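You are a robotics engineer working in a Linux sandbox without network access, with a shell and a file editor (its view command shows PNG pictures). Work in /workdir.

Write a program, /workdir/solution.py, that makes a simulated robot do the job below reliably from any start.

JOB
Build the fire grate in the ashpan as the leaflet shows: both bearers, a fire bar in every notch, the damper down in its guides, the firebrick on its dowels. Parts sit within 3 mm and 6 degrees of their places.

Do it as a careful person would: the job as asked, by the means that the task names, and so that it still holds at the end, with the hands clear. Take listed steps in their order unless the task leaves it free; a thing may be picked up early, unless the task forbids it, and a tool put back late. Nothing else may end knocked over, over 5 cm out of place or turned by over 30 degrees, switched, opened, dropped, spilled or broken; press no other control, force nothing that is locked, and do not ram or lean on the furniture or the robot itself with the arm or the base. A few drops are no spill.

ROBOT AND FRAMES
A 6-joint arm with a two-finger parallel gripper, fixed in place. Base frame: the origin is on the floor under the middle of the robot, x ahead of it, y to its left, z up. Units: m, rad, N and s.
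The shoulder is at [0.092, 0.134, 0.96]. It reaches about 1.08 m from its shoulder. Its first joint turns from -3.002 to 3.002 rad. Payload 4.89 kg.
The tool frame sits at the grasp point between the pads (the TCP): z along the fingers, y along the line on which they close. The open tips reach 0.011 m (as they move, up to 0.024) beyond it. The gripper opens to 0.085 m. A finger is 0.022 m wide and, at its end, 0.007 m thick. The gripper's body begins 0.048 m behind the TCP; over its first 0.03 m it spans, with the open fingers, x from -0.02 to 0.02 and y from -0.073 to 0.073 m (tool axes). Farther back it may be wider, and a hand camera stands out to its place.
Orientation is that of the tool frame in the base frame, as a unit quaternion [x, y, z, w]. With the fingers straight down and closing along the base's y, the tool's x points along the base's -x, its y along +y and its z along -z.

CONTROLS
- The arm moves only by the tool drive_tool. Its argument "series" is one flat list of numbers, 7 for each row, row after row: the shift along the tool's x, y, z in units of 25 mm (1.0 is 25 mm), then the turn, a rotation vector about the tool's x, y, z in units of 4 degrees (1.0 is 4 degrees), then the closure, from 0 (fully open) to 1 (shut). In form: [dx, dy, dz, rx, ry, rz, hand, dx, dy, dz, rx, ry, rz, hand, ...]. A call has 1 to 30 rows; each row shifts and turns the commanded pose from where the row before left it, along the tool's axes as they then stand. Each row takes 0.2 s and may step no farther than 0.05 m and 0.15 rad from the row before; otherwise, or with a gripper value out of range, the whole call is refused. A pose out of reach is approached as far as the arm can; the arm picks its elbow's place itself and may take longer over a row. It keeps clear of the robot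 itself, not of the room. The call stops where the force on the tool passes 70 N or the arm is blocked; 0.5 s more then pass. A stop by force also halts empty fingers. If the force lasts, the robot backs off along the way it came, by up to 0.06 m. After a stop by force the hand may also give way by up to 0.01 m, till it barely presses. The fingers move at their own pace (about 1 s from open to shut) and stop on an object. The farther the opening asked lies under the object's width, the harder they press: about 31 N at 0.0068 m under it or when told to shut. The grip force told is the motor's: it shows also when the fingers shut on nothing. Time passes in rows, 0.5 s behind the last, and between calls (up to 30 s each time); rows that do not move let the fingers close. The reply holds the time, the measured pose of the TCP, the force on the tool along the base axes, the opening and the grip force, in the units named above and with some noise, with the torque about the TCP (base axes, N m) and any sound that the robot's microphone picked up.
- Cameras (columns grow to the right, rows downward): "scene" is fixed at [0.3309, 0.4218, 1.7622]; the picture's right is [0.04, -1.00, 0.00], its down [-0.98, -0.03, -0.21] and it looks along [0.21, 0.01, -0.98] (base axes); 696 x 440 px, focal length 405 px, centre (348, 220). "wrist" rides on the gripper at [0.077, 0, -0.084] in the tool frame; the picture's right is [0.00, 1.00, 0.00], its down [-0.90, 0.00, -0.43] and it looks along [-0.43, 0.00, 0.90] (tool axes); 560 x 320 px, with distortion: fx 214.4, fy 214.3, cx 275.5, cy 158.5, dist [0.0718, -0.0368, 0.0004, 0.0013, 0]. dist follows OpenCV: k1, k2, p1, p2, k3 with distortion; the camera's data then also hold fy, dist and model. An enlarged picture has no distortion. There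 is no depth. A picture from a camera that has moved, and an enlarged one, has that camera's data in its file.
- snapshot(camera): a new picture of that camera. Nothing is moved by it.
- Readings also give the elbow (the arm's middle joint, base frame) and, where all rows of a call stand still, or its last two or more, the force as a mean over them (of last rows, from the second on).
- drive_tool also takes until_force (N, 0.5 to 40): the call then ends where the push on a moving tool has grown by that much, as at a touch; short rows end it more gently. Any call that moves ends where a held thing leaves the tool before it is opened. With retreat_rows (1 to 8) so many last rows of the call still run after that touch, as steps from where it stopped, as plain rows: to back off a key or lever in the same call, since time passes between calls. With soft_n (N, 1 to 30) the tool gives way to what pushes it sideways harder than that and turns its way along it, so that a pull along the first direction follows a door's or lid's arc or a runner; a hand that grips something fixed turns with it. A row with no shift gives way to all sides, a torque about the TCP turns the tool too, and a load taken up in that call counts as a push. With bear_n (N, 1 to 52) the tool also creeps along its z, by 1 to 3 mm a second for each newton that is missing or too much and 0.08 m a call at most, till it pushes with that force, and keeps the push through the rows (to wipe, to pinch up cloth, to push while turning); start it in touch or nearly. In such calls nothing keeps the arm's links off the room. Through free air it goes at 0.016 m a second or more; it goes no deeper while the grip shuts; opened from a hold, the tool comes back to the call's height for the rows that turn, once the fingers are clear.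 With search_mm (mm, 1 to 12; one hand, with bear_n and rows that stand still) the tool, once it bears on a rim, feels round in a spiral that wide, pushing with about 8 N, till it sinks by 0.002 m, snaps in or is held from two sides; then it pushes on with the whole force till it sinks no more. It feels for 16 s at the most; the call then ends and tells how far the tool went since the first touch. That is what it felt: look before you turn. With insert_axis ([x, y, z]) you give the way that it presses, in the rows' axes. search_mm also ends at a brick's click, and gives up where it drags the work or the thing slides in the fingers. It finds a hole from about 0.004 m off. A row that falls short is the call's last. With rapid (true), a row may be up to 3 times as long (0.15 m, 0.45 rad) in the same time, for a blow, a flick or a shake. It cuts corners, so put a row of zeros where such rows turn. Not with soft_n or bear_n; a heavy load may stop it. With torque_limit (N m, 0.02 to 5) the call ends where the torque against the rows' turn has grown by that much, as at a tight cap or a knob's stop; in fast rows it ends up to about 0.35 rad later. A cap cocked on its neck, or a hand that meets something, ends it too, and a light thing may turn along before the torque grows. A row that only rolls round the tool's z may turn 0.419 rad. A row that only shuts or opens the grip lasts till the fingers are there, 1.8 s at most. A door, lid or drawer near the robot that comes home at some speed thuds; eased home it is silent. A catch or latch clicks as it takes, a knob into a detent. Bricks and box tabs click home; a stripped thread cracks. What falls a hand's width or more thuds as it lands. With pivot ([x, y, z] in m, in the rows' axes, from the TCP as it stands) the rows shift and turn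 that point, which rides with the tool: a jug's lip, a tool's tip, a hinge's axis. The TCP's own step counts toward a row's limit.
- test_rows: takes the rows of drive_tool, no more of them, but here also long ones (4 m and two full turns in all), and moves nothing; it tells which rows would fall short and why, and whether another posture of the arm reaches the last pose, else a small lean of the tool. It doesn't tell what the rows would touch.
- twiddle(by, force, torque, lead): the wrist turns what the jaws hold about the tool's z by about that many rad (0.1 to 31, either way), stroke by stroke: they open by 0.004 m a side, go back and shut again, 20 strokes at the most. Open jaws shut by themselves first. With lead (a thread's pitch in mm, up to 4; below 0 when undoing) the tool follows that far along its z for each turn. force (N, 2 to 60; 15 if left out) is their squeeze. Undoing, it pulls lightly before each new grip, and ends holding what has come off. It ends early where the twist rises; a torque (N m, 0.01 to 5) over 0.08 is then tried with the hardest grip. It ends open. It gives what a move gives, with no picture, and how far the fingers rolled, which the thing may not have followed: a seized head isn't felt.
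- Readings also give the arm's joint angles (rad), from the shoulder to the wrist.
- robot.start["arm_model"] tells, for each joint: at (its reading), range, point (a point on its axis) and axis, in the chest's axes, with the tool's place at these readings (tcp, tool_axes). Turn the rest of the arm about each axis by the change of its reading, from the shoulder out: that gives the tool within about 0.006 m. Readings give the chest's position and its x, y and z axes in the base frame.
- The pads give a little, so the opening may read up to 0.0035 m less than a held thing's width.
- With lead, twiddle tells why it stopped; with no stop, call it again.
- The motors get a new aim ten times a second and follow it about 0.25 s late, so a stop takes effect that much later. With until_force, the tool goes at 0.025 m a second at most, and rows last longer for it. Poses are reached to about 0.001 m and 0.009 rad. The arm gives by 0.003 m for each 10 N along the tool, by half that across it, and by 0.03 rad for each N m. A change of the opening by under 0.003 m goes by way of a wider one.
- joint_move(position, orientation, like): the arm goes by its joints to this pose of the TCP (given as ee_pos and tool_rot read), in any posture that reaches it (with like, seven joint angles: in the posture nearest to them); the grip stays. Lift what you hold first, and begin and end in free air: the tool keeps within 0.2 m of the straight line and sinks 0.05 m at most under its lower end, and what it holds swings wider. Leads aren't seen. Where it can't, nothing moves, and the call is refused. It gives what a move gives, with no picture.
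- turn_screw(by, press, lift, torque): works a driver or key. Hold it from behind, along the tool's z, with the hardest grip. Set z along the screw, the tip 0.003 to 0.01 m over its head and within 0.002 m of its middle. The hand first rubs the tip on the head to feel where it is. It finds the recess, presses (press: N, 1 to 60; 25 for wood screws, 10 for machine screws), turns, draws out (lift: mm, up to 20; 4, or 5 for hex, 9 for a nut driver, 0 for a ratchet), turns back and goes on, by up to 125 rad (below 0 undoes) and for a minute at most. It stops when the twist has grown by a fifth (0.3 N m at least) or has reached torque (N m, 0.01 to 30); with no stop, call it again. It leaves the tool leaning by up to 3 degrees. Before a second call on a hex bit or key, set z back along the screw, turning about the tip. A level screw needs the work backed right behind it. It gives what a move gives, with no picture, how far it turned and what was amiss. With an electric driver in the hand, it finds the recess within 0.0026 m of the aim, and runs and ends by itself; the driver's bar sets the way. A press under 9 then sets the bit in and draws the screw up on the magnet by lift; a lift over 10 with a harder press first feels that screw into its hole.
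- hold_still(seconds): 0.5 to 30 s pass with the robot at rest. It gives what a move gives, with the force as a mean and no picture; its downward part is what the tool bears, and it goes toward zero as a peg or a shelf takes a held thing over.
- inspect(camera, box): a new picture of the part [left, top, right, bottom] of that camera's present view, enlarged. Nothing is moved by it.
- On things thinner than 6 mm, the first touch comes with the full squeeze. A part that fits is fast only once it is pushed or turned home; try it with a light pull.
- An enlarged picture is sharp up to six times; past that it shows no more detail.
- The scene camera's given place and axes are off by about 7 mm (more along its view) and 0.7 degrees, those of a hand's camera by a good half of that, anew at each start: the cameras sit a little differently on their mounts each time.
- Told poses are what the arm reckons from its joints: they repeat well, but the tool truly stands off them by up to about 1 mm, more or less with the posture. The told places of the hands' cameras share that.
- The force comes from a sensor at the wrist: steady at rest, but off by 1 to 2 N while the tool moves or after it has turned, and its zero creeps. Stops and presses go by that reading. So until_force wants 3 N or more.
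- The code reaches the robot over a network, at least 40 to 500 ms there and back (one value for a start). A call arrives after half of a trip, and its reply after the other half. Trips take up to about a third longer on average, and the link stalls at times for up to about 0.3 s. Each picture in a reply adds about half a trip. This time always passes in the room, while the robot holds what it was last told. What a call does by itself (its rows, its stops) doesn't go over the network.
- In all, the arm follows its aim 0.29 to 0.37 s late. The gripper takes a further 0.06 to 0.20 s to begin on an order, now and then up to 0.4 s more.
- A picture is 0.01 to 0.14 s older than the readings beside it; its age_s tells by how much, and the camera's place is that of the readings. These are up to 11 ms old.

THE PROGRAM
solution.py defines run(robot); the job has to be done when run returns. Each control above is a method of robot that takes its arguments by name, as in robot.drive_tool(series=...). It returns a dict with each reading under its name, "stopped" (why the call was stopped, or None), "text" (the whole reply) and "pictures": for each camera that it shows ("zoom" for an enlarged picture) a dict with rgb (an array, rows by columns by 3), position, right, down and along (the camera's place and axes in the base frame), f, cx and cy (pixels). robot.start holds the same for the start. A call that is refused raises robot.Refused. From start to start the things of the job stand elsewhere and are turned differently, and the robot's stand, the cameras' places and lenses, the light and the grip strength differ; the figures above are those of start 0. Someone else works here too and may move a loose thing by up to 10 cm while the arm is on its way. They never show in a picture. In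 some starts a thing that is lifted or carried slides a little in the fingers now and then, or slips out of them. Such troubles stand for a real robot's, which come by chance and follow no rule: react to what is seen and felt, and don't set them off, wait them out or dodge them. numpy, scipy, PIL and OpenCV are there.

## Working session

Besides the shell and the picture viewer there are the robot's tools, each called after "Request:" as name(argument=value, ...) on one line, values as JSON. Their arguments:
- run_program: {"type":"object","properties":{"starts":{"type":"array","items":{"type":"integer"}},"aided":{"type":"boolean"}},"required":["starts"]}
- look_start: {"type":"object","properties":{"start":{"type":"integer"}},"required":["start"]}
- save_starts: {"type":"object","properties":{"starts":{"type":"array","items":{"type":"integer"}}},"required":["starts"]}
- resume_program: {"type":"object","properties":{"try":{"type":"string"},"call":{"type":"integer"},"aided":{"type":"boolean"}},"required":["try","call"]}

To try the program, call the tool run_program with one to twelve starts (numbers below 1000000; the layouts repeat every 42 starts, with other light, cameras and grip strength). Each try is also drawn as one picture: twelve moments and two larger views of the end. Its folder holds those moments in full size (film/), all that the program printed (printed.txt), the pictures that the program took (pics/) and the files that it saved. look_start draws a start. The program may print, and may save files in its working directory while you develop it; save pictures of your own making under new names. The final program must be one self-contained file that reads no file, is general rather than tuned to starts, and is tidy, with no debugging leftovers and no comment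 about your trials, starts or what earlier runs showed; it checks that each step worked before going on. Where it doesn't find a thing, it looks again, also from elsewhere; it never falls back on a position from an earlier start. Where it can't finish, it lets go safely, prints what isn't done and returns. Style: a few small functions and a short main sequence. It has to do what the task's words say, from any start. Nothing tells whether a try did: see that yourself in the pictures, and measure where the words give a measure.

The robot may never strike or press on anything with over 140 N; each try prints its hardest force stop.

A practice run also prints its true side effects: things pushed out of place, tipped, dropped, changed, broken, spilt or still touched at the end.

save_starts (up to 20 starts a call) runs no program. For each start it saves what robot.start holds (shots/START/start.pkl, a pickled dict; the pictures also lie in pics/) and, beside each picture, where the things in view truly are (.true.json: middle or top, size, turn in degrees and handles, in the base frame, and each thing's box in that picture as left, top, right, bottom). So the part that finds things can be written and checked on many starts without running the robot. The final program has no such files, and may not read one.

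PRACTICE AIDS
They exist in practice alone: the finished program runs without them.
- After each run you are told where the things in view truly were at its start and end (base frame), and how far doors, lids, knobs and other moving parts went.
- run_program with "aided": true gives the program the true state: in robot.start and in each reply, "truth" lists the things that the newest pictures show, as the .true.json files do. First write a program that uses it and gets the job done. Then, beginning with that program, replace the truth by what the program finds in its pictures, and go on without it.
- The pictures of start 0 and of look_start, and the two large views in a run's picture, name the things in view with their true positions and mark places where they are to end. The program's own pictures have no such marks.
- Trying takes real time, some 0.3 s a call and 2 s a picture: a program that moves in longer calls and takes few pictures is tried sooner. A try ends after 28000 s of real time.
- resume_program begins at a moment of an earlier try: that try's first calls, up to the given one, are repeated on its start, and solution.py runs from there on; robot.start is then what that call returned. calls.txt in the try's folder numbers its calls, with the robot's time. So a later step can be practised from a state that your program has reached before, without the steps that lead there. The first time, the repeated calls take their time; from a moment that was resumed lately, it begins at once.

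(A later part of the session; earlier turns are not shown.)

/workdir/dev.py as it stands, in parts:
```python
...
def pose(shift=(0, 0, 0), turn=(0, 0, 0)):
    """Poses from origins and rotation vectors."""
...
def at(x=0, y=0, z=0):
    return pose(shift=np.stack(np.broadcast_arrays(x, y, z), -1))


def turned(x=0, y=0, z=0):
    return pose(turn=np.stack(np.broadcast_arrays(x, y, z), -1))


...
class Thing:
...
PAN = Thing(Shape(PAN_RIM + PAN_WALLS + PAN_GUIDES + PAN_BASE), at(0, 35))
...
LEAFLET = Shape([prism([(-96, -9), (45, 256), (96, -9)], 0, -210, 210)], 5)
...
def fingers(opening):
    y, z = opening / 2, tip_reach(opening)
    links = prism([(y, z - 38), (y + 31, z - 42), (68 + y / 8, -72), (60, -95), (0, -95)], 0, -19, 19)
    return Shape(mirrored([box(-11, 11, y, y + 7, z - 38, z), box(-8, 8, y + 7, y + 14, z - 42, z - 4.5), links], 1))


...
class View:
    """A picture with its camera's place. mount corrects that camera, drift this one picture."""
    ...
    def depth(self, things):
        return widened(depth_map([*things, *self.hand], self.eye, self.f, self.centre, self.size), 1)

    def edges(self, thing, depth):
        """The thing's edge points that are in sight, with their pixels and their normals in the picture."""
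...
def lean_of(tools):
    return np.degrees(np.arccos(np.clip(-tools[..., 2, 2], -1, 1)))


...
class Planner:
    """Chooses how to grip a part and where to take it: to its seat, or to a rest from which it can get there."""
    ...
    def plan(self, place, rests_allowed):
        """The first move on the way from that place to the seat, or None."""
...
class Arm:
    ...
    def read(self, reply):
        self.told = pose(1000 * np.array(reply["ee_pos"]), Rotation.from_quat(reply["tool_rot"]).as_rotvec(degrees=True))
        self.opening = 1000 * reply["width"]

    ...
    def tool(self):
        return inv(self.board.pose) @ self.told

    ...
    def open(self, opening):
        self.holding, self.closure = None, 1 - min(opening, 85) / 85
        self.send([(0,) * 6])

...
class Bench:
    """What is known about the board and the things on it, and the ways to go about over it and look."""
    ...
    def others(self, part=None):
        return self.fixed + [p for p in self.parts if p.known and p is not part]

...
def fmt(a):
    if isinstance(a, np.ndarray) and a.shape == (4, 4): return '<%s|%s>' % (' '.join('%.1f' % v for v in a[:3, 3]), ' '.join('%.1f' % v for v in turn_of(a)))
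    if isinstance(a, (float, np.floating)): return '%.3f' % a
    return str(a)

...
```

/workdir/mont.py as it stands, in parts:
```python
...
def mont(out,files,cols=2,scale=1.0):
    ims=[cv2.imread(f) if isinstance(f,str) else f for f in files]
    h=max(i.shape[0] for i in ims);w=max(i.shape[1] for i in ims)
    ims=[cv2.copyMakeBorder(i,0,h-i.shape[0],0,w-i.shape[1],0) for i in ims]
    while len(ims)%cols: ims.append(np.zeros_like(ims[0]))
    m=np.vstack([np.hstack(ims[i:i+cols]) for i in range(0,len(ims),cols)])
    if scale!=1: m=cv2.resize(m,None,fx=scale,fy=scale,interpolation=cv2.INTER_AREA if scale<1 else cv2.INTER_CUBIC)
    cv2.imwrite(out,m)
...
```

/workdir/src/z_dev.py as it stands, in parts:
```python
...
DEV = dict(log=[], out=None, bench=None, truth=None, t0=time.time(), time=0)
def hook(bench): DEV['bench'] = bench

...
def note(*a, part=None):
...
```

```bash
cd /workdir && cat src/e_job.py src/z_dev.py build.py t_board.py mont.py
```

```text
# ---------------------------------------------------------------- the bench

SURE = 0.5


class Bench:
    """What is known about the board and the things on it, and the ways to go about over it and look."""

    def __init__(self, robot):
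        self.robot, self.parts = robot, leaflet_steps()
        self.board = Thing(place=at(z=BOARD_HEIGHT))
        self.mounts = {"scene": Thing(), "wrist": Thing()}
        self.arm, self.reach = Arm(robot, self.board), Reach(self.board)
        self.fixed = [BOARD, PAN, STANDS]

    def others(self, part=None):
        return self.fixed + [p for p in self.parts if p.known and p is not part]

    def picture(self, camera, points):
        """An enlarged view that takes in these points."""
        whole = View(self.robot.start["pictures"][camera], self.board, self.mounts[camera])
        hand = []
        if camera == "wrist":
            whole.told = self.arm.told @ CAMERA
            hand = [Thing(fingers(max(round(self.arm.opening), 1)), self.arm.tool)]
        pixels, size = whole.project(at(), points)[0], np.array(whole.size[::-1])
        half = size / 2 * np.clip(((np.ptp(pixels, axis=0) + 16) / size).max(), 1 / 6, 1)
        middle = np.clip((pixels.min(0) + pixels.max(0)) / 2, half, size - half)
        reply = self.robot.inspect(camera=camera, box=[round(x) for x in (*(middle - half), *(middle + half))])
        return View(reply["pictures"]["zoom"], self.board, self.mounts[camera], hand)

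    def travel(self, goal, load=np.zeros((0, 3))):
        """Goes to the goal, or to above it, at a height at which the hand and its load pass over everything."""
        ends = np.array([self.arm.tool, goal])
        lean = unit(np.cross(-UP, ends[:, :3, 2])) * lean_of(ends)[:, None]
        bearing = self.reach.bearing(ends[:, :3, 3])
        roll = (turn_of(pose(turn=-lean) @ ends @ DOWNWARD)[:, 2] - bearing + 190) % 360 - 190
        distance, angle = apart(*ends)
        count = int(max(distance / 32, angle / 7, abs(np.diff(bearing + roll)[0]) / 7)) + 2
        path = (pose(np.linspace(*ends[:, :3, 3], count), np.linspace(*lean, count))
                @ turned(z=np.linspace(*(bearing + roll), count)) @ DOWNWARD)
        ground = Ground(self.others(), 12)
        np.maximum(ground.height, BRICK.size[2], out=ground.height)
        points = np.vstack([hand_points(min(round(self.arm.opening), 75)), load])
        rise = np.maximum(ground.overlap(self.reach.eased(path, 45, 60), points) + 18, 0)
        heights = path[:, 2, 3] + rise
        path[:, 2, 3] = np.minimum(np.maximum.accumulate(heights), np.maximum.accumulate(heights[::-1])[::-1])
        self.arm.move(*self.reach.eased(path, 45))

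    def park(self):
        """Draws the hand back toward the robot, out of the scene camera's way."""
        back = pose(self.reach.shoulder, self.reach.bearing(np.zeros(3)) * UP)
        self.travel(back @ at(360, 0, -20) @ DOWNWARD)

    def look(self, points, stations):
        """Views of the points through the hand's camera; a station is its heading, slant and distance."""
        middle, ground, views = (points.min(0) + points.max(0)) / 2, Ground(self.others(), 15), []
        for heading, slant, distance in stations:
            outward = unit(np.cross(middle - self.reach.shoulder, UP))
            tools = (pose(middle, np.arange(0, 50, 3)[:, None] * outward) @ turned(z=self.reach.bearing(middle) + heading)
                     @ turned(y=-slant) @ DOWNWARD @ turned(z=90) @ at(z=-distance) @ inv(CAMERA))
            able = np.isfinite(self.reach.cost(tools, ground)) & (ground.overlap(tools, hand_points(75)) < -10)
            if able.any():
                self.arm.closure = 0.0
                self.travel(tools[able.argmax()])
                views.append(self.picture("wrist", points))
        return views

    def steady(self, view, part):
        """Takes out the arm's small error of place by what the view shows of the pan and the stands."""
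        fit([view], [PAN, STANDS], [part, *self.others(part)], {view.drift: (0.3, 0)}, (0.8, 0.4))


def find_board(bench):
    """Finds the board roughly in the scene camera: greener than the table, the pan and bars at their ends."""
    pictures = bench.robot.snapshot(camera="scene")["pictures"]
    view = View(pictures["scene"], bench.board, bench.mounts["scene"])
    bench.board.pose = at(z=BOARD_HEIGHT)
    x, y, yaw = grid(np.arange(0, 1100, 20), np.arange(-900, 1000, 20), np.arange(0, 180, 4))
    found, contrast = find_sheet(view, (-10, 10, 0), BOARD.shape.corners[4:], at(x, y) @ turned(z=yaw))
    both = found @ turned(z=[0, 180])
    floor = np.column_stack(grid([-60, 0, 60], [40, 60, 80], [20]))
    bench.board.pose = bench.board.pose @ both[view.sample(view.project(both, floor)[0]).mean((1, 2)).argmin()]
    note("board", contrast, bench.board.pose)  #dbg
    return contrast > 0.4


def find_leaflet(bench):
    view = View(bench.robot.snapshot(camera="scene")["pictures"]["scene"], bench.board, bench.mounts["scene"])
    x, y, yaw = grid(np.arange(-400, 400, 15), np.arange(200, 500, 15), np.arange(-40, 41, 4))
    found, contrast = find_sheet(view, (-2, 0, 4), LEAFLET.corners[[0, 1, 4, 3]], at(x, y) @ turned(z=yaw))
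    note("leaflet", contrast, found)  #dbg
    return Thing(LEAFLET, found)


def snap_to_pan(bench, view):
    """Shifts the board to where the view shows the pan."""
    evidence = Evidence(view, [], PAN.pose)
    x, y, z = grid(np.arange(-45, 46, 3), np.arange(-45, 46, 3), np.arange(-15, 16, 5))
    poses = best_of(lambda p: evidence.rate(PAN.shape, p, 4, 300), PAN.pose @ at(x, y, z), 30)
    found = climb(lambda p: evidence.rate(PAN.shape, p, 2, 600), poses, 3, (0, 0, 1.5))[0]
    bench.board.pose = bench.board.pose @ found @ inv(PAN.pose)


def survey(bench):
    """Finds the board and the leaflet, and measures how the two cameras sit on their mounts."""
    heading = bench.reach.bearing(bench.arm.tool[:3, 3])
    for swerve in (0, 30, -30):
        bench.arm.move(inv(bench.board.pose) @ pose(SHOULDER, (heading + swerve) * UP) @ at(360, 0, 40) @ DOWNWARD)
        if find_board(bench):
            break
    else:
        raise Stuck("the board is not to be seen")
    bench.fixed = [BOARD, PAN, STANDS, find_leaflet(bench)]
    rough, scene = bench.board.pose, bench.picture("scene", box(-330, 320, -140, 140, 0, 30))
    snap_to_pan(bench, bench.look(box(-150, 170, -65, 135, 0, 30), [(0, 25, 300)])[0])
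    scene.mount.pose = inv(scene.told) @ bench.board.pose @ inv(rough) @ scene.told @ scene.mount.pose
    stations = [(-80, 25, 250), (0, 50, 300), (0, 25, 190), (0, 25, 340), (80, 25, 250)]
    views = [scene, *bench.look(box(-110, 125, -30, 100, 0, 35), stations)]
    free = {bench.board: (10, (0.05, 0.05, 2)), bench.mounts["wrist"]: (4, 0.5), scene.mount: (15, 1)}
    things = [thing for thing in bench.others() if thing.shape is not LEAFLET]
    share = fit(views, things, [], free, (8, 6, 4, 3, 2, 1.5, 1, 0.7, 0.5, 0.5))
    note("survey", share, bench.board.pose, bench.mounts["wrist"].pose, scene.mount.pose)  #dbg
    if share < SURE:
        raise Setback("the pictures of the board do not agree")


# ---------------------------------------------------------------- finding parts

def surroundings(spot, radius):
    return box(-radius, radius, -radius, radius, 0, 40) + (*spot[:2], 0)


def likely_spots(bench, part):
    """Where to look for a part: where it last was, where the scene camera suggests, then all over the table."""
    if part.pose[:3, 3].any():
        yield part.pose[:3, 3], 120
    bench.park()
    others, guesses = bench.others(part), []
    ground, tiles = Ground(others), np.column_stack(grid([-300, 20, 340], [-130, 150], [0]))
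    for tile in tiles:
        evidence = Evidence(bench.picture("scene", surroundings(tile, 190)), others, pose(tile))
        guesses.append(search(part.shape, [evidence], resting_poses(part.shape, ground, tile, 170, 150000)))
        note("tile", *guesses[-1])  #dbg
    for guess, _ in sorted(guesses, key=lambda g: -g[1])[:3]:
        yield guess[:3, 3], 40
    for tile in tiles:
        yield tile, 160


def find(bench, part):
    """Finds a part whose place isn't known, however it lies."""
    part.known = False
    others = bench.others(part)
    for spot, radius in likely_spots(bench, part):
        distance = 260 + radius / 2
        views = bench.look(surroundings(spot, radius + 30), [(0, 25, distance), (-70, 25, distance), (70, 25, distance)])
        if not views:
            continue
        guesses = resting_poses(part.shape, Ground(others), spot, radius, 25 * radius ** 2)
        part.pose, rating = search(part.shape, [Evidence(view, others, pose(spot)) for view in views], guesses)
        note("search", spot, radius, rating, part.pose, part=part)  #dbg
        if rating > 0.05 and examine(bench, part, anew=True):
            return
    raise Stuck(f"the {part.name} is not to be found")


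def examine(bench, part, anew=False):
    """Measures a part from close by on several sides; tells whether it is about where it was thought to be."""
    part.known, others = True, bench.others(part)
    distance = 200 + np.ptp(carry(part.pose, part.shape.corners)[:, 2]) / 2
    stations = [(70, 25, distance), (0, 40, distance + 30), (-70, 25, distance)]
    if np.cross(part.pose[:3, 3] - bench.reach.shoulder, bench.arm.tool[:3, 0])[2] > 0:
        stations.reverse()
    around = carry(part.pose, part.shape.corners * (1 + 30 / part.shape.size))
    views = bench.look(around, stations if anew else stations[:2])
    for view in views:
        bench.steady(view, part)
    if anew and views:
        guesses = part.pose @ pose(RANDOM.normal(0, 4, (3000, 3)), RANDOM.normal(0, 4, (3000, 3)) * swing(part.shape))
        part.pose, _ = search(part.shape, [Evidence(view, others, part.pose) for view in views], guesses)
    share = fit(views, [part], others, {part: (3, 3)})
    if part.shape is BRICK:
        part.pose = max(part.pose @ turned(x=[0, 180]), key=lambda p: holes_seen(views, p))
    part.known = share > SURE
    note("examine", share, part.pose, part=part)  #dbg
    return part.known


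# ---------------------------------------------------------------- handling parts

def pick(bench, part, move):
    """Takes the part up, after a last look that it still lies there."""
    arm, out = bench.arm, way_out(move.pick)
    bench.travel(pose(35 * out) @ move.pick)
    view, expected = bench.picture("wrist", carry(part.pose, part.shape.corners)), part.pose
    share = fit([view], [part], bench.others(part), {part: (0.7, 0.7)})
    note("prepick", share, part.pose, part=part)  #dbg
    if share < SURE or apart(part.pose, expected)[0] > 2.5:
        raise Setback("the part has moved")
    arm.open(move.width + PLAY)
    if arm.feel(pose(25 * out) @ move.pick, 8) > 3 or arm.feel(move.pick) > 2.5:
        arm.move(pose(25 * out) @ arm.tool)
        raise Setback("something is in the fingers' way")
    arm.grip(move.width)
    part.known = False
    gripped = inv(arm.tool) @ part.pose
    move.held[[0, 2], 3] = gripped[[0, 2], 3]
    arm.move(pose(25 * out) @ move.pick, stride=8)


def measure_in_hand(bench, part, move):
    """Sees how the part now sits in the fingers; returns the tool's pose that brings it to its target."""
    tool, shape = bench.arm.tool, part.shape
    part.pose = tool @ move.held
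    view = bench.picture("wrist", carry(part.pose, shape.corners * (1 + 30 / shape.size)))
    evidence = Evidence(view, [], part.pose)
    x, z, turn = grid(np.arange(-12, 13), np.arange(-6, 25), np.arange(-20, 21, 2))
    slid = tool @ at(x, 0, z + 15) @ turned(y=turn) @ at(z=-15) @ move.held
    rating = evidence.rate(shape, slid, 1, 400)
    note("slide", rating.max(), evidence.rate(shape, part.pose[None], 1, 400)[0], np.array([x, z, turn])[:, rating.argmax()])  #dbg
    across = abs(move.held[1, :3])
    share = fit([view], [part], [], {part: (1.5 - across, 0.3 + 1.2 * across)})
    move.held = inv(tool) @ part.pose
    bench.steady(view, part)
    note("inhand", share, move.held, view.drift.pose[:3, 3], view.drift.pose @ part.pose, part=part)  #dbg
    return inv(view.drift.pose) @ move.target @ inv(move.held)


def put(bench, part, move):
    """Carries the part over its target, lowers it by feel and lets go once it is down."""
    arm, ground = bench.arm, Ground(bench.others(part), 1)
    to_seat = apart(move.target, part.seats)[0].min() < 1
    hover = at(z=part.entry + 5 if to_seat else 22)
    bench.travel(hover @ move.target @ inv(move.held), carry(move.held, part.shape.points[::5]))
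    goal = measure_in_hand(bench, part, move)
    for nudge in [(0, 0), (0, 0), (-0.7, 0.7), (-0.7, -0.7), (0.7, 0.7), (0.7, -0.7), (0, 1.5), (0, -1.5)]:
        arm.feel(hover @ goal)
        goal = at(*nudge) @ measure_in_hand(bench, part, move)
        arm.move(hover @ goal)
        stop = max(ground.overlap(goal[None], hand_points(move.width))[0] + 0.7, -2)
        height = stop + arm.feel(at(z=stop) @ goal, 8 if to_seat else 3, 3)
        note("lowered", nudge, stop, height, (inv(goal) @ arm.tool))  #dbg
        if height < max(stop, 0) + 2.5:
            break
        arm.move(hover @ goal)
    else:
        arm.feel(goal)
    part.pose = move.target
    arm.open(move.width + PLAY - 3)
    arm.move(pose(25 * way_out(goal)) @ arm.tool, stride=12)


def install(bench, part):
    """Works on a part till it is seen in its seat."""
    for _ in range(10):
        try:
            if not part.known:
                find(bench, part)
            if part.seated():
                return
            move = Planner(part, bench.others(part), bench.reach).plan(part.pose, 2)
            if move is None:
                raise Stuck(f"the {part.name} lies where the hand cannot take it")
            note("PLAN", part.name, move.cost, move.width, lean_of(move.pick), move.held, move.target)  #dbg
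            pick(bench, part, move)
            put(bench, part, move)
            examine(bench, part)
        except Setback as setback:
            print(f"{part.name}: {setback}")
            part.pose, part.known = bench.arm.tool, False
    raise Stuck(f"the {part.name} does not go into its place")


def run(robot):
    bench = Bench(robot)
    hook(bench)  #dbg
    try:
        survey(bench)
        find(bench, bench.parts[-1])
        for part in bench.parts:
            install(bench, part)
    except (Stuck, Setback) as trouble:
        print(f"Stopped: {trouble}.")
    bench.park()
    missing = [part.name for part in bench.parts if not part.seated()]
    print("Not in place: " + ", ".join(missing) if missing else "The fire grate is built.")


# ---- development harness
import pickle, time, traceback
np.set_printoptions(precision=2, suppress=True, linewidth=200)
DEV = dict(log=[], out=None, bench=None, truth=None, t0=time.time(), time=0)

def hook(bench): DEV['bench'] = bench

def fmt(a):
    if isinstance(a, np.ndarray) and a.shape == (4, 4): return '<%s|%s>' % (' '.join('%.1f' % v for v in a[:3, 3]), ' '.join('%.1f' % v for v in turn_of(a)))
    if isinstance(a, (float, np.floating)): return '%.3f' % a
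    return str(a)

def note(*a, part=None):
    s = '[%d/%d #%d] ' % (time.time() - DEV['t0'], DEV['time'], len(DEV['log']) - 1) + ' '.join(fmt(x) for x in a)
    if part is not None and DEV['truth']:
        B = inv(DEV['bench'].board.pose)
        c = [(carry(B, 1000 * np.array(t['centre']))[0] - part.pose[:3, 3], t) for t in DEV['truth'] if t['name'] == part.name]
        if c:
            d, t = min(c, key=lambda x: norm(x[0]))
            s += ' TRUE-est %s yaw %s tilt %s/%.0f' % (d.round(1), t['yaw'] + 45, t['tilt'], np.degrees(np.arccos(min(part.pose[2, 2], 1))))
    if DEV['out']: print(s, file=DEV['out'], flush=True)
    else: print(s)

class Logged:
    def __init__(s, robot): s._r = robot; s.start = robot.start; s.Refused = robot.Refused; DEV['log'].append(('start', {}, robot.start))
    def __getattr__(s, name):
        def call(**k):
            r = getattr(s._r, name)(**k); DEV['log'].append((name, k, r)); DEV['truth'] = r.get('truth'); DEV['time'] = r.get('time', DEV['time'])
            if r.get('stopped') and 'as much as was asked' not in r['stopped']: note('STOP', r['stopped'])
            return r
        return call

main_run = run

def run(robot):
    DEV['out'] = open('dbg.txt', 'w'); DEV['t0'] = time.time()
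    try: (globals().get('test_run') or main_run)(Logged(robot))
    except Exception: print(traceback.format_exc()[-900:])
    finally:
        pickle.dump(DEV['log'], open('log.pkl', 'wb')); print('real', round(time.time() - DEV['t0']))
import sys,glob
core=''.join(open(f).read() for f in sorted(glob.glob('/workdir/src/[a-y]_*.py')))
dev=core+open('/workdir/src/z_dev.py').read()
open('/workdir/dev.py','w').write(dev)
mode=sys.argv[1] if len(sys.argv)>1 else 'dev'
if mode=='final': out=''.join(l for l in core.splitlines(True) if not l.rstrip().endswith('#dbg'))
elif mode=='dev': out=dev
elif mode=='none': sys.exit()
else: out=dev+'\n'+open(mode).read()
open('/workdir/solution.py','w').write(out)
from dev import *
import json,dev
class R:
    def __init__(s,d): s.start=d
    def snapshot(s,camera): return s.start
dev.note=lambda *a,**k: print(' '.join(fmt(x) for x in a),end=' ')
for s in range(30):
    d=pickle.load(open(f'shots/{s}/start.pkl','rb'));t=json.load(open(f'shots/{s}/pics/000_scene.true.json'))['things']
    dm=[x for x in t if x['name']=='damper plate'][0];T=pose(1000*np.array(dm['centre']),(0,0,-45))@at(-300,-65,-32)
    b=Bench(R(d));t0=time.time();print(s,end=' ');find_board(b);find_leaflet(b);print('err',fmt(inv(T)@b.board.pose),round(time.time()-t0,1))
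import sys,cv2,numpy as np
def mont(out,files,cols=2,scale=1.0):
    ims=[cv2.imread(f) if isinstance(f,str) else f for f in files]
    h=max(i.shape[0] for i in ims);w=max(i.shape[1] for i in ims)
    ims=[cv2.copyMakeBorder(i,0,h-i.shape[0],0,w-i.shape[1],0) for i in ims]
    while len(ims)%cols: ims.append(np.zeros_like(ims[0]))
    m=np.vstack([np.hstack(ims[i:i+cols]) for i in range(0,len(ims),cols)])
    if scale!=1: m=cv2.resize(m,None,fx=scale,fy=scale,interpolation=cv2.INTER_AREA if scale<1 else cv2.INTER_CUBIC)
    cv2.imwrite(out,m)
if __name__=='__main__':
    mont(sys.argv[1],sys.argv[4:],int(sys.argv[2]),float(sys.argv[3]))
```

```bash
cd /workdir && ls runs pics runs/011_start20 && cat shots/0/pics/000_scene.true.json | head -c 1800; cat > t_plan.py <<'E'
from dev import *
import json,dev,sys
class R:
    def __init__(s,d): s.start=d
def bench_of(s):
    d=pickle.load(open(f'shots/{s}/start.pkl','rb'));t=json.load(open(f'shots/{s}/pics/000_scene.true.json'))['things']
    dm=[x for x in t if x['name']=='damper plate'][0];T=pose(1000*np.array(dm['centre']),(0,0,-45))@at(-300,-65,-32)
    b=Bench(R(d));b.board.pose=T
    b.fixed.append(Thing(LEAFLET,at(0,310)))
    br=[x for x in t if x['name']=='firebrick']
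    if br:
        br=br[0]
        p=inv(T)@pose(1000*np.array(br['centre']),(0,0,br['yaw']))
        if br['tilt']>45: p=p@turned(y=90)
        b.parts[-1].pose=p;b.parts[-1].known=True
    return b
if __name__=='__main__':
  for s in map(int,sys.argv[1:]):
    b=bench_of(s);print('START',s)
    for part in b.parts:
        if not part.known: continue
        t0=time.time()
        m=Planner(part,b.others(part),b.reach).plan(part.pose,2)
        if m is None: print(part.name,'NONE',fmt(part.pose),time.time()-t0)
        else: print(part.name,fmt(part.pose),'cost %.1f w %d lean %.1f/%.1f'%(m.cost,m.width,lean_of(m.pick),lean_of(m.target@inv(m.held))),fmt(m.held),fmt(m.target),'%.1fs'%(time.time()-t0))
        part.pose=part.seats[0]
E
python3 t_plan.py 0 17 20
```

```text
pics:
a.png
b.png
m0.png
m1.png
m2.png
m3.png
m4.png

runs:
002_start1
004_start3
005_start2
006_start12
007_start23
008_start19
009_start11
009_start14
009_start16
009_start2
009_start5
009_start8
010_start20
011_start20

runs/011_start20:
calls.txt
film
film.png
log.pkl
pics
printed.txt
solution.py
{"time_s": 0.0, "things": [{"name": "grate bearer", "centre": [0.788, 0.279, 0.765], "size": [0.006, 0.118, 0.033], "yaw": -45.0, "tilt": 0, "foot_top_z": [0.749, 0.782], "box": [394, 116, 428, 150]}, {"name": "grate bearer", "centre": [0.824, 0.244, 0.765], "size": [0.006, 0.118, 0.033], "yaw": -45.0, "tilt": 0, "foot_top_z": [0.749, 0.782], "box": [407, 104, 441, 137]}, {"name": "fire bar", "centre": [0.389, 0.481, 0.763], "size": [0.152, 0.007, 0.028], "yaw": -45.0, "tilt": 0, "foot_top_z": [0.749, 0.777], "box": [301, 261, 350, 307]}, {"name": "fire bar", "centre": [0.417, 0.509, 0.763], "size": [0.152, 0.007, 0.028], "yaw": -45.0, "tilt": 0, "foot_top_z": [0.749, 0.777], "box": [290, 249, 339, 294]},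 {"name": "fire bar", "centre": [0.445, 0.537, 0.763], "size": [0.152, 0.007, 0.028], "yaw": -45.0, "tilt": 0, "foot_top_z": [0.749, 0.777], "box": [279, 237, 328, 282]}, {"name": "fire bar", "centre": [0.474, 0.566, 0.763], "size": [0.152, 0.007, 0.028], "yaw": -45.0, "tilt": 0, "foot_top_z": [0.749, 0.777], "box": [268, 225, 317, 270]}, {"name": "fire bar", "centre": [0.502, 0.594, 0.763], "size": [0.152, 0.007, 0.028], "yaw": -45.0, "tilt": 0, "foot_top_z": [0.749, 0.777], "box": [257, 213, 307, 258]}, {"name": "fire bar", "centre": [0.53, 0.622, 0.763], "size": [0.152, 0.007, 0.028], "yaw": -45.0, "tilt": 0, "foot_top_z": [0.749, 0.777], "box": [247, 202, 296, 246]}, {"name": "fire bar", "centre": [0.559, 0.651, 0.763], "size": [0.152, 0.007, 0.028], "yaw": -45.0, "tilt": 0, "foot_top_z": [0.749, 0.777], "box": [236, 191, 285, 234]}, {"name": "damper plate", "centre": [0.905, 0.226, 0.781], "size": [0.008, 0.056, 0.064], "yaw": -45.0, "tilt": 0, "foot_top_z": [0.749, 0.813], "box": [422, 77, 442, 102]}, {"name": "firebrick", "centre": [0.752, 0.099, 0.775], "size": START 0
grate bearer <180.0 20.0 16.5|0.0 0.0 0.0> cost 3.2 w 6 lean 0.0/0.0 <0.0 0.0 12.3|-127.3 127.3 0.0> <-50.0 35.0 31.0|0.0 0.0 0.0> 3.0s
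grate bearer <230.0 20.0 16.5|0.0 0.0 0.0> cost 3.3 w 6 lean 0.0/0.0 <0.0 0.0 12.3|-127.3 127.3 0.0> <50.0 35.0 31.0|0.0 0.0 0.0> 2.9s
fire bar <-245.0 40.0 14.0|0.0 0.0 0.0> cost 3.8 w 7 lean 0.0/0.0 <0.0 0.0 12.4|-0.0 -180.0 -0.0> <0.0 35.0 41.0|0.0 0.0 0.0> 1.8s
fire bar <-245.0 0.0 14.0|0.0 0.0 0.0> cost 6.6 w 7 lean 0.0/0.0 <0.0 0.0 29.4|-0.0 -180.0 -0.0> <0.0 48.0 41.0|0.0 0.0 0.0> 1.8s
fire bar <-245.0 80.0 14.0|0.0 0.0 0.0> cost 6.6 w 7 lean 0.0/0.0 <0.0 0.0 29.4|-0.0 -180.0 -0.0> <0.0 22.0 41.0|0.0 0.0 0.0> 1.9s
fire bar <-245.0 -40.0 14.0|0.0 0.0 0.0> cost 6.6 w 7 lean 0.0/0.0 <0.0 0.0 29.4|-0.0 -180.0 -0.0> <0.0 61.0 41.0|0.0 0.0 0.0> 1.9s
fire bar <-245.0 120.0 14.0|0.0 0.0 0.0> cost 6.6 w 7 lean 0.0/0.0 <0.0 0.0 29.4|-0.0 -180.0 -0.0> <0.0 9.0 41.0|0.0 0.0 0.0> 1.9s
fire bar <-245.0 -80.0 14.0|0.0 0.0 0.0> cost 6.6 w 7 lean 0.0/0.0 <0.0 0.0 29.4|-0.0 -180.0 -0.0> <0.0 74.0 41.0|0.0 0.0 0.0> 1.7s
fire bar <-245.0 -120.0 14.0|0.0 0.0 0.0> cost 6.6 w 7 lean 0.0/0.0 <0.0 0.0 29.4|-0.0 -180.0 -0.0> <0.0 -4.0 41.0|0.0 0.0 0.0> 1.9s
damper plate <300.0 65.0 32.0|0.0 0.0 0.0> cost 4.3 w 8 lean 0.0/0.0 <0.0 0.0 45.4|-127.3 127.3 0.0> <-90.6 35.0 35.5|0.0 0.0 0.0> 3.3s
firebrick <281.6 -133.0 26.0|0.0 0.0 -71.0> cost 3.0 w 22 lean 0.0/0.0 <0.0 -0.0 26.1|-127.3 127.3 -0.0> <100.3 35.0 55.5|0.0 0.0 0.0> 3.0s
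START 17
grate bearer <180.0 20.0 16.5|0.0 0.0 0.0> cost 3.3 w 6 lean 0.0/0.0 <0.0 0.0 12.3|-127.3 127.3 0.0> <-50.0 35.0 31.0|0.0 0.0 0.0> 3.3s
grate bearer <230.0 20.0 16.5|0.0 0.0 0.0> cost 4.8 w 6 lean 7.5/7.5 <-1.4 0.0 13.9|123.4 -123.4 -8.1> <50.0 35.0 31.0|0.0 0.0 0.0> 3.7s
fire bar <-245.0 40.0 14.0|0.0 0.0 0.0> cost 3.7 w 7 lean 0.0/0.0 <0.0 0.0 12.4|-0.0 -180.0 -0.0> <0.0 35.0 41.0|0.0 0.0 0.0> 2.2s
fire bar <-245.0 0.0 14.0|0.0 0.0 0.0> cost 6.5 w 7 lean 0.0/0.0 <0.0 0.0 29.4|-0.0 -180.0 -0.0> <0.0 48.0 41.0|0.0 0.0 0.0> 2.1s
fire bar <-245.0 80.0 14.0|0.0 0.0 0.0> cost 6.5 w 7 lean 0.0/0.0 <0.0 0.0 29.4|-0.0 -180.0 -0.0> <0.0 22.0 41.0|0.0 0.0 0.0> 2.1s
fire bar <-245.0 -40.0 14.0|0.0 0.0 0.0> cost 6.5 w 7 lean 0.0/0.0 <0.0 0.0 29.4|-0.0 -180.0 -0.0> <0.0 61.0 41.0|0.0 0.0 0.0> 1.8s
fire bar <-245.0 120.0 14.0|0.0 0.0 0.0> cost 6.5 w 7 lean 0.0/0.0 <0.0 0.0 29.4|-0.0 -180.0 -0.0> <0.0 9.0 41.0|0.0 0.0 0.0> 2.5s
fire bar <-245.0 -80.0 14.0|0.0 0.0 0.0> cost 6.5 w 7 lean 0.0/0.0 <0.0 0.0 29.4|-0.0 -180.0 -0.0> <0.0 74.0 41.0|0.0 0.0 0.0> 1.6s
fire bar <-245.0 -120.0 14.0|0.0 0.0 0.0> cost 6.5 w 7 lean 0.0/0.0 <0.0 0.0 29.4|-0.0 -180.0 -0.0> <0.0 -4.0 41.0|0.0 0.0 0.0> 1.5s
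damper plate <300.0 65.0 32.0|0.0 0.0 0.0> cost 10.3 w 8 lean 30.0/30.0 <14.1 0.0 42.2|110.4 -110.4 -29.6> <-90.6 35.0 35.5|0.0 0.0 0.0> 3.2s
firebrick <250.5 -140.1 26.0|-0.0 -0.0 -170.0> cost 2.9 w 68 lean 0.0/0.0 <0.0 0.0 4.8|-180.0 -0.0 -0.0> <100.3 35.0 55.5|0.0 0.0 180.0> 2.8s
START 20
grate bearer <180.0 20.0 16.5|0.0 0.0 0.0> cost 3.2 w 6 lean 0.0/0.0 <0.0 0.0 12.3|-127.3 127.3 0.0> <-50.0 35.0 31.0|0.0 0.0 0.0> 2.6s
grate bearer <230.0 20.0 16.5|0.0 0.0 0.0> cost 3.3 w 6 lean 0.0/0.0 <0.0 0.0 12.3|-127.3 127.3 0.0> <50.0 35.0 31.0|0.0 0.0 0.0> 2.7s
fire bar <-245.0 40.0 14.0|0.0 0.0 0.0> cost 3.8 w 7 lean 0.0/0.0 <0.0 0.0 12.4|-0.0 -180.0 -0.0> <0.0 35.0 41.0|0.0 0.0 0.0> 1.6s
fire bar <-245.0 0.0 14.0|0.0 0.0 0.0> cost 6.6 w 7 lean 0.0/0.0 <0.0 0.0 29.4|-0.0 -180.0 -0.0> <0.0 48.0 41.0|0.0 0.0 0.0> 1.9s
fire bar <-245.0 80.0 14.0|0.0 0.0 0.0> cost 6.6 w 7 lean 0.0/0.0 <0.0 0.0 29.4|-0.0 -180.0 -0.0> <0.0 22.0 41.0|0.0 0.0 0.0> 1.8s
fire bar <-245.0 -40.0 14.0|0.0 0.0 0.0> cost 6.6 w 7 lean 0.0/0.0 <0.0 0.0 29.4|-0.0 -180.0 -0.0> <0.0 61.0 41.0|0.0 0.0 0.0> 1.6s
fire bar <-245.0 120.0 14.0|0.0 0.0 0.0> cost 7.4 w 7 lean 1.5/0.0 <0.0 0.0 29.4|-0.0 -180.0 -0.0> <0.0 9.0 41.0|0.0 0.0 0.0> 1.3s
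fire bar <-245.0 -80.0 14.0|0.0 0.0 0.0> cost 6.6 w 7 lean 0.0/0.0 <0.0 0.0 29.4|-0.0 -180.0 -0.0> <0.0 74.0 41.0|0.0 0.0 0.0> 1.6s
fire bar <-245.0 -120.0 14.0|0.0 0.0 0.0> cost 6.6 w 7 lean 0.0/0.0 <0.0 0.0 29.4|-0.0 -180.0 -0.0> <0.0 -4.0 41.0|0.0 0.0 0.0> 1.9s
damper plate <300.0 65.0 32.0|0.0 0.0 0.0> cost 7.0 w 8 lean 15.0/15.0 <8.3 0.0 42.7|119.3 -119.3 -15.7> <-90.6 35.0 35.5|0.0 0.0 0.0> 2.4s
firebrick <207.4 188.7 2.0|79.5 62.1 -79.5> cost 13.7 w 68 lean 37.5/52.5 <3.1 0.0 10.3|-161.4 -0.0 -79.6> <100.3 35.0 55.5|0.0 0.0 0.0> 2.2s
```

View /workdir/start0/pics/000_scene.png

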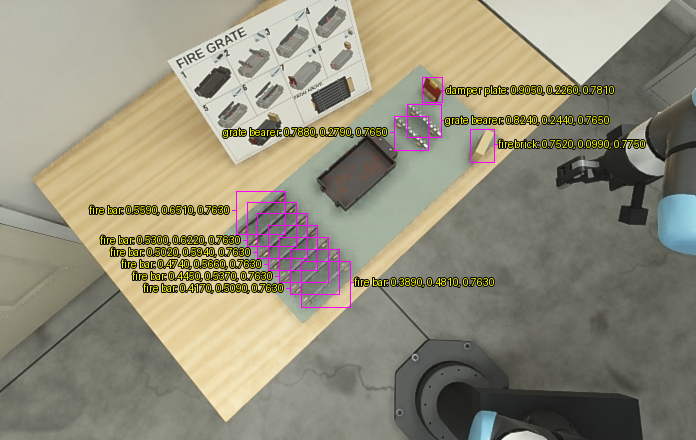

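```bash
cd /workdir && python3 build.py dev
```

```text
(no output)
```

Request:
run_program(starts=[0,17], aided=true)

```text
start 0: the program ran to its end; ended at 281 s after 117 calls; force stops 0; side effects: none; picture: runs/012_start0/film.png
truly, at the start (base frame, m): grate bearer middle [0.788, 0.279, 0.765], turned -45.0 degrees; grate bearer middle [0.824, 0.244, 0.765], turned -45.0 degrees; fire bar middle [0.389, 0.481, 0.763], turned -45.0 degrees; fire bar middle [0.417, 0.509, 0.763], turned -45.0 degrees; fire bar middle [0.445, 0.537, 0.763], turned -45.0 degrees; fire bar middle [0.474, 0.566, 0.763], turned -45.0 degrees; fire bar middle [0.502, 0.594, 0.763], turned -45.0 degrees; fire bar middle [0.53, 0.622, 0.763], turned -45.0 degrees; fire bar middle [0.559, 0.651, 0.763], turned -45.0 degrees; damper plate middle [0.905, 0.226, 0.781], turned -45.0 degrees; firebrick middle [0.752, 0.099, 0.775], turned -116.0 degrees
truly, at the end (base frame, m): grate bearer middle [0.636, 0.452, 0.78], turned -45.0 degrees; grate bearer middle [0.707, 0.381, 0.78], turned -45.0 degrees; fire bar middle [0.389, 0.481, 0.763], turned -45.0 degrees; fire bar middle [0.417, 0.509, 0.763], turned -45.0 degrees; fire bar middle [0.446, 0.537, 0.763], turned -45.0 degrees; fire bar middle [0.68, 0.426, 0.791], turned -45.0 degrees; fire bar middle [0.672, 0.417, 0.791], turned -45.0 degrees; fire bar middle [0.53, 0.622, 0.763], turned -45.0 degrees; fire bar middle [0.559, 0.651, 0.763], turned -45.0 degrees; damper plate middle [0.905, 0.226, 0.781], turned -45.0 degrees; firebrick middle [0.752, 0.099, 0.775], turned -116.0 degrees; fire grate board middle [0.647, 0.392, 0.752], turned -45.0 degrees; ashpan middle [0.677, 0.412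, 0.767], turned -45.0 degrees
Stopped: the fire bar lies where the hand cannot take it.
Not in place: fire bar, fire bar, fire bar, fire bar, fire bar, fire bar, damper plate, firebrick
real 382

start 17: the program ran to its end; ended at 4 s after 2 calls; force stops 0; side effects: none; picture: runs/012_start17/film.png
truly, at the start (base frame, m): grate bearer middle [0.93, 0.279, 0.765], turned -45.0 degrees; grate bearer middle [0.965, 0.244, 0.765], turned -45.0 degrees; fire bar middle [0.53, 0.481, 0.763], turned -45.0 degrees; fire bar middle [0.559, 0.509, 0.763], turned -45.0 degrees; fire bar middle [0.587, 0.537, 0.763], turned -45.0 degrees; fire bar middle [0.615, 0.566, 0.763], turned -45.0 degrees; fire bar middle [0.643, 0.594, 0.763], turned -45.0 degrees; fire bar middle [0.672, 0.622, 0.763], turned -45.0 degrees; fire bar middle [0.7, 0.651, 0.763], turned -45.0 degrees; damper plate middle [1.047, 0.226, 0.781], turned -45.0 degrees; firebrick middle [0.867, 0.116, 0.775], turned 145.0 degrees
truly, at the end (base frame, m): grate bearer middle [0.93, 0.279, 0.765], turned -45.0 degrees; grate bearer middle [0.965, 0.244, 0.765], turned -45.0 degrees; fire bar middle [0.53, 0.481, 0.763], turned -45.0 degrees; fire bar middle [0.559, 0.509, 0.763], turned -45.0 degrees; fire bar middle [0.587, 0.537, 0.763], turned -45.0 degrees; fire bar middle [0.615, 0.566, 0.763], turned -45.0 degrees; fire bar middle [0.643, 0.594, 0.763], turned -45.0 degrees; fire bar middle [0.672, 0.622, 0.763], turned -45.0 degrees; fire bar middle [0.7, 0.651, 0.763], turned -45.0 degrees; damper plate middle [1.047, 0.226, 0.781], turned -45.0 degrees; firebrick middle [0.867, 0.116, 0.775], turned 145.0 degrees
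Stopped: the arm did not get where it should.
Traceback (most recent call last):
  File "solution.py", line 1024, in run
    try: (globals().get('test_run') or main_run)(Logged(robot))
         ~~~~~~~~~~~~~~~~~~~~~~~~~~~~~~~~~~~~~~~^^^^^^^^^^^^^^^
  File "solution.py", line 983, in run
    bench.park()
    ~~~~~~~~~~^^
  File "solution.py", line 751, in park
    self.travel(back @ at(360, 0, -20) @ DOWNWARD)
    ~~~~~~~~~~~^^^^^^^^^^^^^^^^^^^^^^^^^^^^^^^^^^^
  File "solution.py", line 746, in travel
    self.arm.move(*self.reach.eased(path, 45))
    ~~~~~~~~~~~~~^^^^^^^^^^^^^^^^^^^^^^^^^^^^^
  File "solution.py", line 671, in move
    raise Setback("the arm did not get where it should")
<run_path>.Setback: the arm did not get where it should

real 3
```

```bash
cd /workdir && cat runs/012_start0/dbg.txt; cat runs/012_start17/dbg.txt; cat > showlog.py <<'E'
import pickle,sys,numpy as np
L=pickle.load(open(f'runs/{sys.argv[1]}/log.pkl','rb'))
for i in range(int(sys.argv[2]),min(int(sys.argv[3])+1,len(L))):
    n,k,r=L[i]
    kk={a:(len(b)//7 if a=='series' else b) for a,b in k.items()}
    print(i,n,kk,{a:r[a] for a in ('time','ee_pos','tool_rot','wrist_force','width','stopped','joint angles') if a in r})
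    if len(sys.argv)>4: print(r['text'])
E
python3 showlog.py 012_start17 0 2 t
```

```text
[3/1 #2] board 0.753 <648.8 386.2 749.0|0.0 0.0 -45.2>
[5/1 #3] leaflet 0.609 <12.7 327.2 0.0|0.0 0.0 -11.6>
[35/26 #16] survey 0.904 <646.8 392.6 749.1|-0.0 0.0 -45.1> <-5.1 2.9 8.1|-0.1 0.4 -0.1> <-11.9 -2.0 12.3|-0.2 0.4 -0.2>
[47/32 #18] tile <-179.8 -228.9 8.3|-146.2 1.2 103.4> 0.160
[60/32 #19] tile <-126.5 -229.0 14.7|-130.5 -1.9 123.1> 0.156
[71/32 #20] tile <284.8 -134.3 25.9|102.8 140.9 -1.9> 0.212
[83/32 #21] tile <-143.0 307.0 135.0|22.9 -10.9 -88.5> 0.139
[96/32 #22] tile <88.2 209.6 78.9|-72.2 82.7 20.1> 0.240
[109/32 #23] tile <241.7 281.8 10.2|65.3 -28.0 -19.6> 0.154
[143/81 #29] search [ 88.16 209.64  78.93] 40 0.179 <85.8 232.4 40.6|137.1 113.4 -8.3> TRUE-est [ 196.3 -365.4  -14.6] yaw -71.0 tilt 0/174
[170/102 #35] examine 0.659 <85.0 233.8 38.3|-4.5 6.2 78.5> TRUE-est [ 197.1 -366.9  -12.3] yaw -71.0 tilt 0/7
[173/102 #35] PLAN grate bearer 3.228 6 0.000 <0.0 0.0 12.3|-127.3 127.3 0.0> <-50.0 35.0 31.0|0.0 0.0 0.0>
[184/118 #37] prepick 0.929 <180.0 20.2 16.6|0.1 0.6 0.0> TRUE-est [ 0.2 -0.6 -0.6] yaw 0.0 tilt 0/1
[200/130 #44] slide 0.142 0.089 [1 2 0]
[200/130 #44] inhand 0.813 <0.2 0.3 12.5|-126.1 126.3 -2.8> [-0.03  0.17 -0.26] <-49.4 35.5 86.2|2.1 0.3 0.2> TRUE-est [-0.3  0.4 -3.5] yaw 0.0 tilt 0/2
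[209/135 #46] slide 0.151 0.123 [0 3 2]
[209/135 #46] inhand 0.849 <-0.5 0.3 14.7|-126.0 126.1 -3.5> [ 0.    0.05 -0.27] <-49.2 35.7 52.2|0.6 0.1 -0.0> TRUE-est [ 0.2 -0.7 -1.6] yaw 0.0 tilt 2/1
[217/142 #48] lowered (0, 0) -2 3.109 <-0.1 -0.4 -3.1|-0.1 0.0 -0.0>
[225/144 #51] slide 0.145 0.140 [1 0 2]
[225/144 #51] inhand 0.923 <-0.5 0.6 16.3|-126.6 126.7 -2.7> [ 0.08 -0.01 -0.15] <-49.9 34.9 53.4|-1.0 0.3 0.0> TRUE-est [ 0.3 -0.6  0.3] yaw 0.0 tilt 2/1
[233/152 #53] lowered (0, 0) -2 0.219 <0.0 -0.3 -0.2|-0.0 -0.5 -0.0>
[244/162 #59] examine 0.871 <-49.6 34.6 31.3|0.1 0.3 0.0> TRUE-est [-0.1 -0.4 -0.3] yaw 0.0 tilt 0/0
[247/162 #59] PLAN grate bearer 3.314 6 0.000 <0.0 0.0 12.3|-127.3 127.3 0.0> <50.0 35.0 31.0|0.0 0.0 0.0>
[251/169 #61] prepick 0.932 <229.8 20.3 16.9|0.2 0.5 0.0> TRUE-est [ 0.6  0.1 -0.9] yaw 0.0 tilt 0/1
[266/181 #68] slide 0.132 0.127 [ 3 -3  2]
[266/181 #68] inhand 0.911 <-1.2 0.3 12.3|127.2 -127.2 0.2> [-0.17  0.02 -0.13] <49.5 35.0 85.8|0.1 0.1 -0.2> TRUE-est [ 0.3  0.1 -0. ] yaw 0.0 tilt 0/0
[274/185 #70] slide 0.145 0.136 [ 1 -1  0]
[275/185 #70] inhand 0.931 <-0.9 0.5 12.4|127.1 -127.3 0.5> [ 0.01  0.   -0.17] <50.4 34.4 54.5|0.2 0.3 -0.1> TRUE-est [ 0.4 -0.1  0.3] yaw 0.0 tilt 0/0
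[282/193 #72] lowered (0, 0) -2 0.084 <0.3 0.1 -0.1|0.0 -0.1 0.1>
[291/202 #78] examine 0.900 <50.3 34.9 31.3|0.0 0.4 -0.1> TRUE-est [-0.3  0.1 -0.3] yaw 0.0 tilt 0/0
[293/202 #78] PLAN fire bar 3.816 7 0.000 <0.0 0.0 12.4|-0.0 -180.0 -0.0> <0.0 35.0 41.0|0.0 0.0 0.0>
[297/208 #80] prepick 0.962 <-245.2 39.7 13.8|0.1 -0.4 -0.0> TRUE-est [0.4 0.  0.1] yaw 0.0 tilt 0/0
[313/220 #87] slide 0.130 0.125 [1 2 2]
[313/220 #87] inhand 0.913 <0.6 0.3 13.9|-0.1 178.3 -0.3> [ 0.44 -0.16 -0.11] <0.8 35.0 82.7|0.1 -1.9 -0.2> TRUE-est [ 0.1 -0.1  2.1] yaw 0.0 tilt 0/2
[319/224 #89] slide 0.165 0.155 [ 0  3 -2]
[319/224 #89] inhand 0.977 <0.5 0.1 14.8|-0.5 177.7 -0.4> [ 0.17 -0.03 -0.28] <0.1 35.2 66.0|0.2 -1.0 -0.3> TRUE-est [ 0.6 -0.3  2.7] yaw 0.0 tilt 1/1
[324/230 #91] lowered (0, 0) -2 -0.218 <-0.3 0.6 0.2|-0.1 -0.4 -0.1>
[333/239 #97] examine 0.948 <0.2 35.5 41.7|2.1 0.1 0.6> TRUE-est [ 0.3 -0.5  0.3] yaw 0.0 tilt 0/2
[335/239 #97] PLAN fire bar 6.650 7 0.000 <0.0 0.0 29.4|-0.0 -180.0 -0.0> <0.0 48.0 41.0|0.0 0.0 0.0>
[339/245 #99] prepick 0.978 <-245.0 -0.2 13.7|0.0 -0.4 0.0> TRUE-est [0.2 0.3 0.1] yaw 0.0 tilt 0/0
[354/257 #106] slide 0.209 0.191 [1 7 0]
[354/257 #106] inhand 0.949 <0.1 -0.2 29.9|-0.2 179.1 -0.3> [ 0.17 -0.22 -0.03] <0.4 48.3 87.2|0.3 -0.8 -0.4> TRUE-est [-0.4 -0.1 -1.3] yaw 0.0 tilt 1/1
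[361/261 #108] slide 0.191 0.185 [ 0  1 -2]
[361/261 #108] inhand 0.970 <-0.3 0.0 30.1|-0.3 178.0 -0.6> [ 0.   -0.28 -0.1 ] <0.0 48.6 66.1|0.3 -1.2 -0.1> TRUE-est [-0.3 -0.4 -1.3] yaw 0.0 tilt 1/1
[366/266 #110] lowered (0, 0) 9.893 9.021 <0.5 -0.1 -9.0|0.1 -0.2 0.1>
[375/276 #116] examine 0.992 <-0.4 48.7 41.6|4.7 -0.1 -0.0> TRUE-est [ 0.2 -1.7  0.4] yaw 0.0 tilt 0/5
0 start {} {'time': 0.0, 'ee_pos': [0.1834, 0.5518, 1.0436], 'tool_rot': [0.0, 1.0, 0.0, 0.0], 'wrist_force': [0.0, 0.0, 0.0], 'width': 0.0852, 'stopped': None, 'joint angles': [1.112, 0.162, 0.0, 1.649, 1.812, 1.571, 1.112]}
time: 0.0
ee_pos: [0.1834, 0.5518, 1.0436]
tool_rot: [0.0, 1.0, 0.0, 0.0]
wrist_force: [0.0, 0.0, 0.0]
moment: [0.0, 0.0, 0.0]
width: 0.0852
grasp_force: 0.1
joint angles: [1.112, 0.162, 0.0, 1.649, 1.812, 1.571, 1.112]
elbow: [0.0841, 0.0649, 1.3791]
chest position: [0.0, -0.0, 0.96]
chest axes: [[1.0, 0.0, 0.0], [0.0, 1.0, 0.0], [0.0, 0.0, 1.0]]
1 drive_tool {'series': 11} {'time': 2.7, 'ee_pos': [0.1424, 0.3712, 1.0037], 'tool_rot': [-0.572, 0.82, -0.001, 0.0], 'wrist_force': [-0.8, 1.6, 1.9], 'width': 0.0852, 'stopped': None, 'joint angles': [0.993, -0.276, 0.0, 2.166, 1.888, 1.573, -0.225]}
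time: 2.7
ee_pos: [0.1424, 0.3712, 1.0037]
tool_rot: [-0.572, 0.82, -0.001, 0.0]
wrist_force: [-0.8, 1.6, 1.9]
moment: [-0.23, -0.21, 0.06]
width: 0.0852
grasp_force: 0.1
joint angles: [0.993, -0.276, 0.0, 2.166, 1.888, 1.573, -0.225]
elbow: [-0.009, -0.0932, 1.3688]
out of reach, approached as far as the arm can: row 10 (row 10: the arm would meet the robot's body; short by 0.021 m and 0.14 rad)
joints allow a turn about the tool's z of: [3.142, -2.793]
chest position: [0.0, -0.0, 0.96]
chest axes: [[1.0, 0.0, 0.0], [0.0, 1.0, 0.0], [0.0, 0.0, 1.0]]
2 drive_tool {'series': 21} {'time': 4.1, 'ee_pos': [0.1426, 0.3713, 1.0038], 'tool_rot': [-0.571, 0.821, 0.0, 0.0], 'wrist_force': [-1.2, 1.9, 1.4], 'width': 0.0852, 'stopped': None, 'joint angles': [0.991, -0.278, 0.0, 2.166, 1.89, 1.571, -0.225]}
time: 4.1
ee_pos: [0.1426, 0.3713, 1.0038]
tool_rot: [-0.571, 0.821, 0.0, 0.0]
wrist_force: [-1.2, 1.9, 1.4]
moment: [-0.28, -0.27, 0.06]
width: 0.0852
grasp_force: 0.1
joint angles: [0.991, -0.278, 0.0, 2.166, 1.89, 1.571, -0.225]
elbow: [-0.009, -0.0932, 1.3688]
out of reach, approached as far as the arm can: row 2 (row 2: the arm would meet the robot's body; short by 0.031 m and 0.105 rad)
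joints allow a turn about the tool's z of: [3.142, -2.793]
chest position: [0.0, -0.0, 0.96]
chest axes: [[1.0, 0.0, 0.0], [0.0, 1.0, 0.0], [0.0, 0.0, 1.0]]
```

```bash
cd /workdir && cat > tools.py <<'E'
from dev import *
import dev
from mont import mont
class R:
    def __init__(s,d): s.start=d
def P(txt):
    a,b=txt.strip('<>').split('|');return pose([float(x) for x in a.split()],[float(x) for x in b.split()])
def told(L,i):
    while 'ee_pos' not in L[i][2]: i-=1
    r=L[i][2];return pose(1000*np.array(r['ee_pos']),Rotation.from_quat(r['tool_rot']).as_rotvec(degrees=True)),1000*r['width']
def view_of(L,i,b):
    n,k,r=L[i];cam=k['camera'];pic=r['pictures'].get('zoom') or r['pictures'][cam]
    T,w=told(L,i);hand=[Thing(fingers(max(round(w),1)),inv(b.board.pose)@T)] if cam=='wrist' else []
    v=View(pic,b.board,b.mounts[cam],hand);v.rgb=pic['rgb'];v.tool=inv(b.board.pose)@T;return v
def draw(v,things,others=(),s=2,col=(0,0,255)):
    im=cv2.resize(np.ascontiguousarray(v.rgb[...,::-1]),None,fx=s,fy=s,interpolation=cv2.INTER_CUBIC)
    d=v.depth([*things,*others])
    for t in things:
        for p in v.edges(t,d)[1]: cv2.circle(im,tuple(int(x) for x in ((p+.5)*s-.5)*16),12,col,-1,cv2.LINE_AA,4)
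    return im
def load(run):
    return pickle.load(open(f'runs/{run}/log.pkl','rb'))
def state(run,i):
    """bench as at the last note at or before call i"""
    L=load(run);S=[s for s in pickle.load(open(f'runs/{run}/states.pkl','rb')) if s[0]<=i][-1]
    b=Bench(R(L[0][2]));hook(b)
    b.board.pose,b.mounts['wrist'].pose,b.mounts['scene'].pose,parts,leaf=S[2]
    for p,(T,k) in zip(b.parts,parts): p.pose,p.known=T,k
    if leaf is not None: b.fixed=b.fixed[:3]+[Thing(LEAFLET,leaf)]
    return L,b,S[1]
E
python3 - <<'E'
import re
s=open('/workdir/src/z_dev.py').read()
s=s.replace("DEV = dict(log=[],","DEV = dict(states=[], log=[],")
s=s.replace("    if DEV['out']: print","""    b = DEV['bench']
    if b: DEV['states'].append((len(DEV['log']) - 1, copy.deepcopy(a), (b.board.pose, b.mounts['wrist'].pose, b.mounts['scene'].pose, [(p.pose, p.known) for p in b.parts], b.fixed[3].pose if len(b.fixed) > 3 else None)))
    if DEV['out']: print""")
s=s.replace("import pickle,","import copy, pickle,")
s=s.replace("print('real'","pickle.dump(DEV['states'], open('states.pkl', 'wb')); print('real'")
s=s.replace("""            return r
        return call""","""            if 'out of reach' in r.get('text', ''): note('REACH', [l for l in r['text'].splitlines() if 'out of reach' in l][0][:200])
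            return r
        return call""")
open('/workdir/src/z_dev.py','w').write(s)
E
python3 build.py none; cat > t.py <<'E'
from tools import *
L=load('012_start0');b=Bench(R(L[0][2]));b.board.pose=P('<646.8 392.6 749.1|-0.0 0.0 -45.1>');b.mounts['wrist'].pose=P('<-5.1 2.9 8.1|-0.1 0.4 -0.1>');b.mounts['scene'].pose=P('<-11.9 -2.0 12.3|-0.2 0.4 -0.2>')
ims=[]
for i,k,h in ((46,0,'<0.0 0.0 12.3|-127.28 127.28 0.0>'),(70,1,'<0.0 0.0 12.3|-127.28 127.28 0.0>'),(89,2,'<0.0 0.0 12.4|-0.0 -180.0 -0.0>'),(108,3,'<0.0 0.0 29.4|-0.0 -180.0 -0.0>')):
    v=view_of(L,i,b);p=b.parts[k];p.pose=v.tool@P(h);ims.append(draw(v,[p,PAN]));print(v.size,v.f,L[i][1])
mont('pics/a.png',ims,2,0.75)
E
python3 t.py
```

```text
(318, 560) 206.3 {'camera': 'wrist', 'box': [13, 7, 560, 320]}
(318, 560) 212.1 {'camera': 'wrist', 'box': [25, 14, 560, 320]}
(318, 560) 200.2 {'camera': 'wrist', 'box': [0, 0, 560, 320]}
(318, 560) 200.2 {'camera': 'wrist', 'box': [0, 0, 560, 320]}
```

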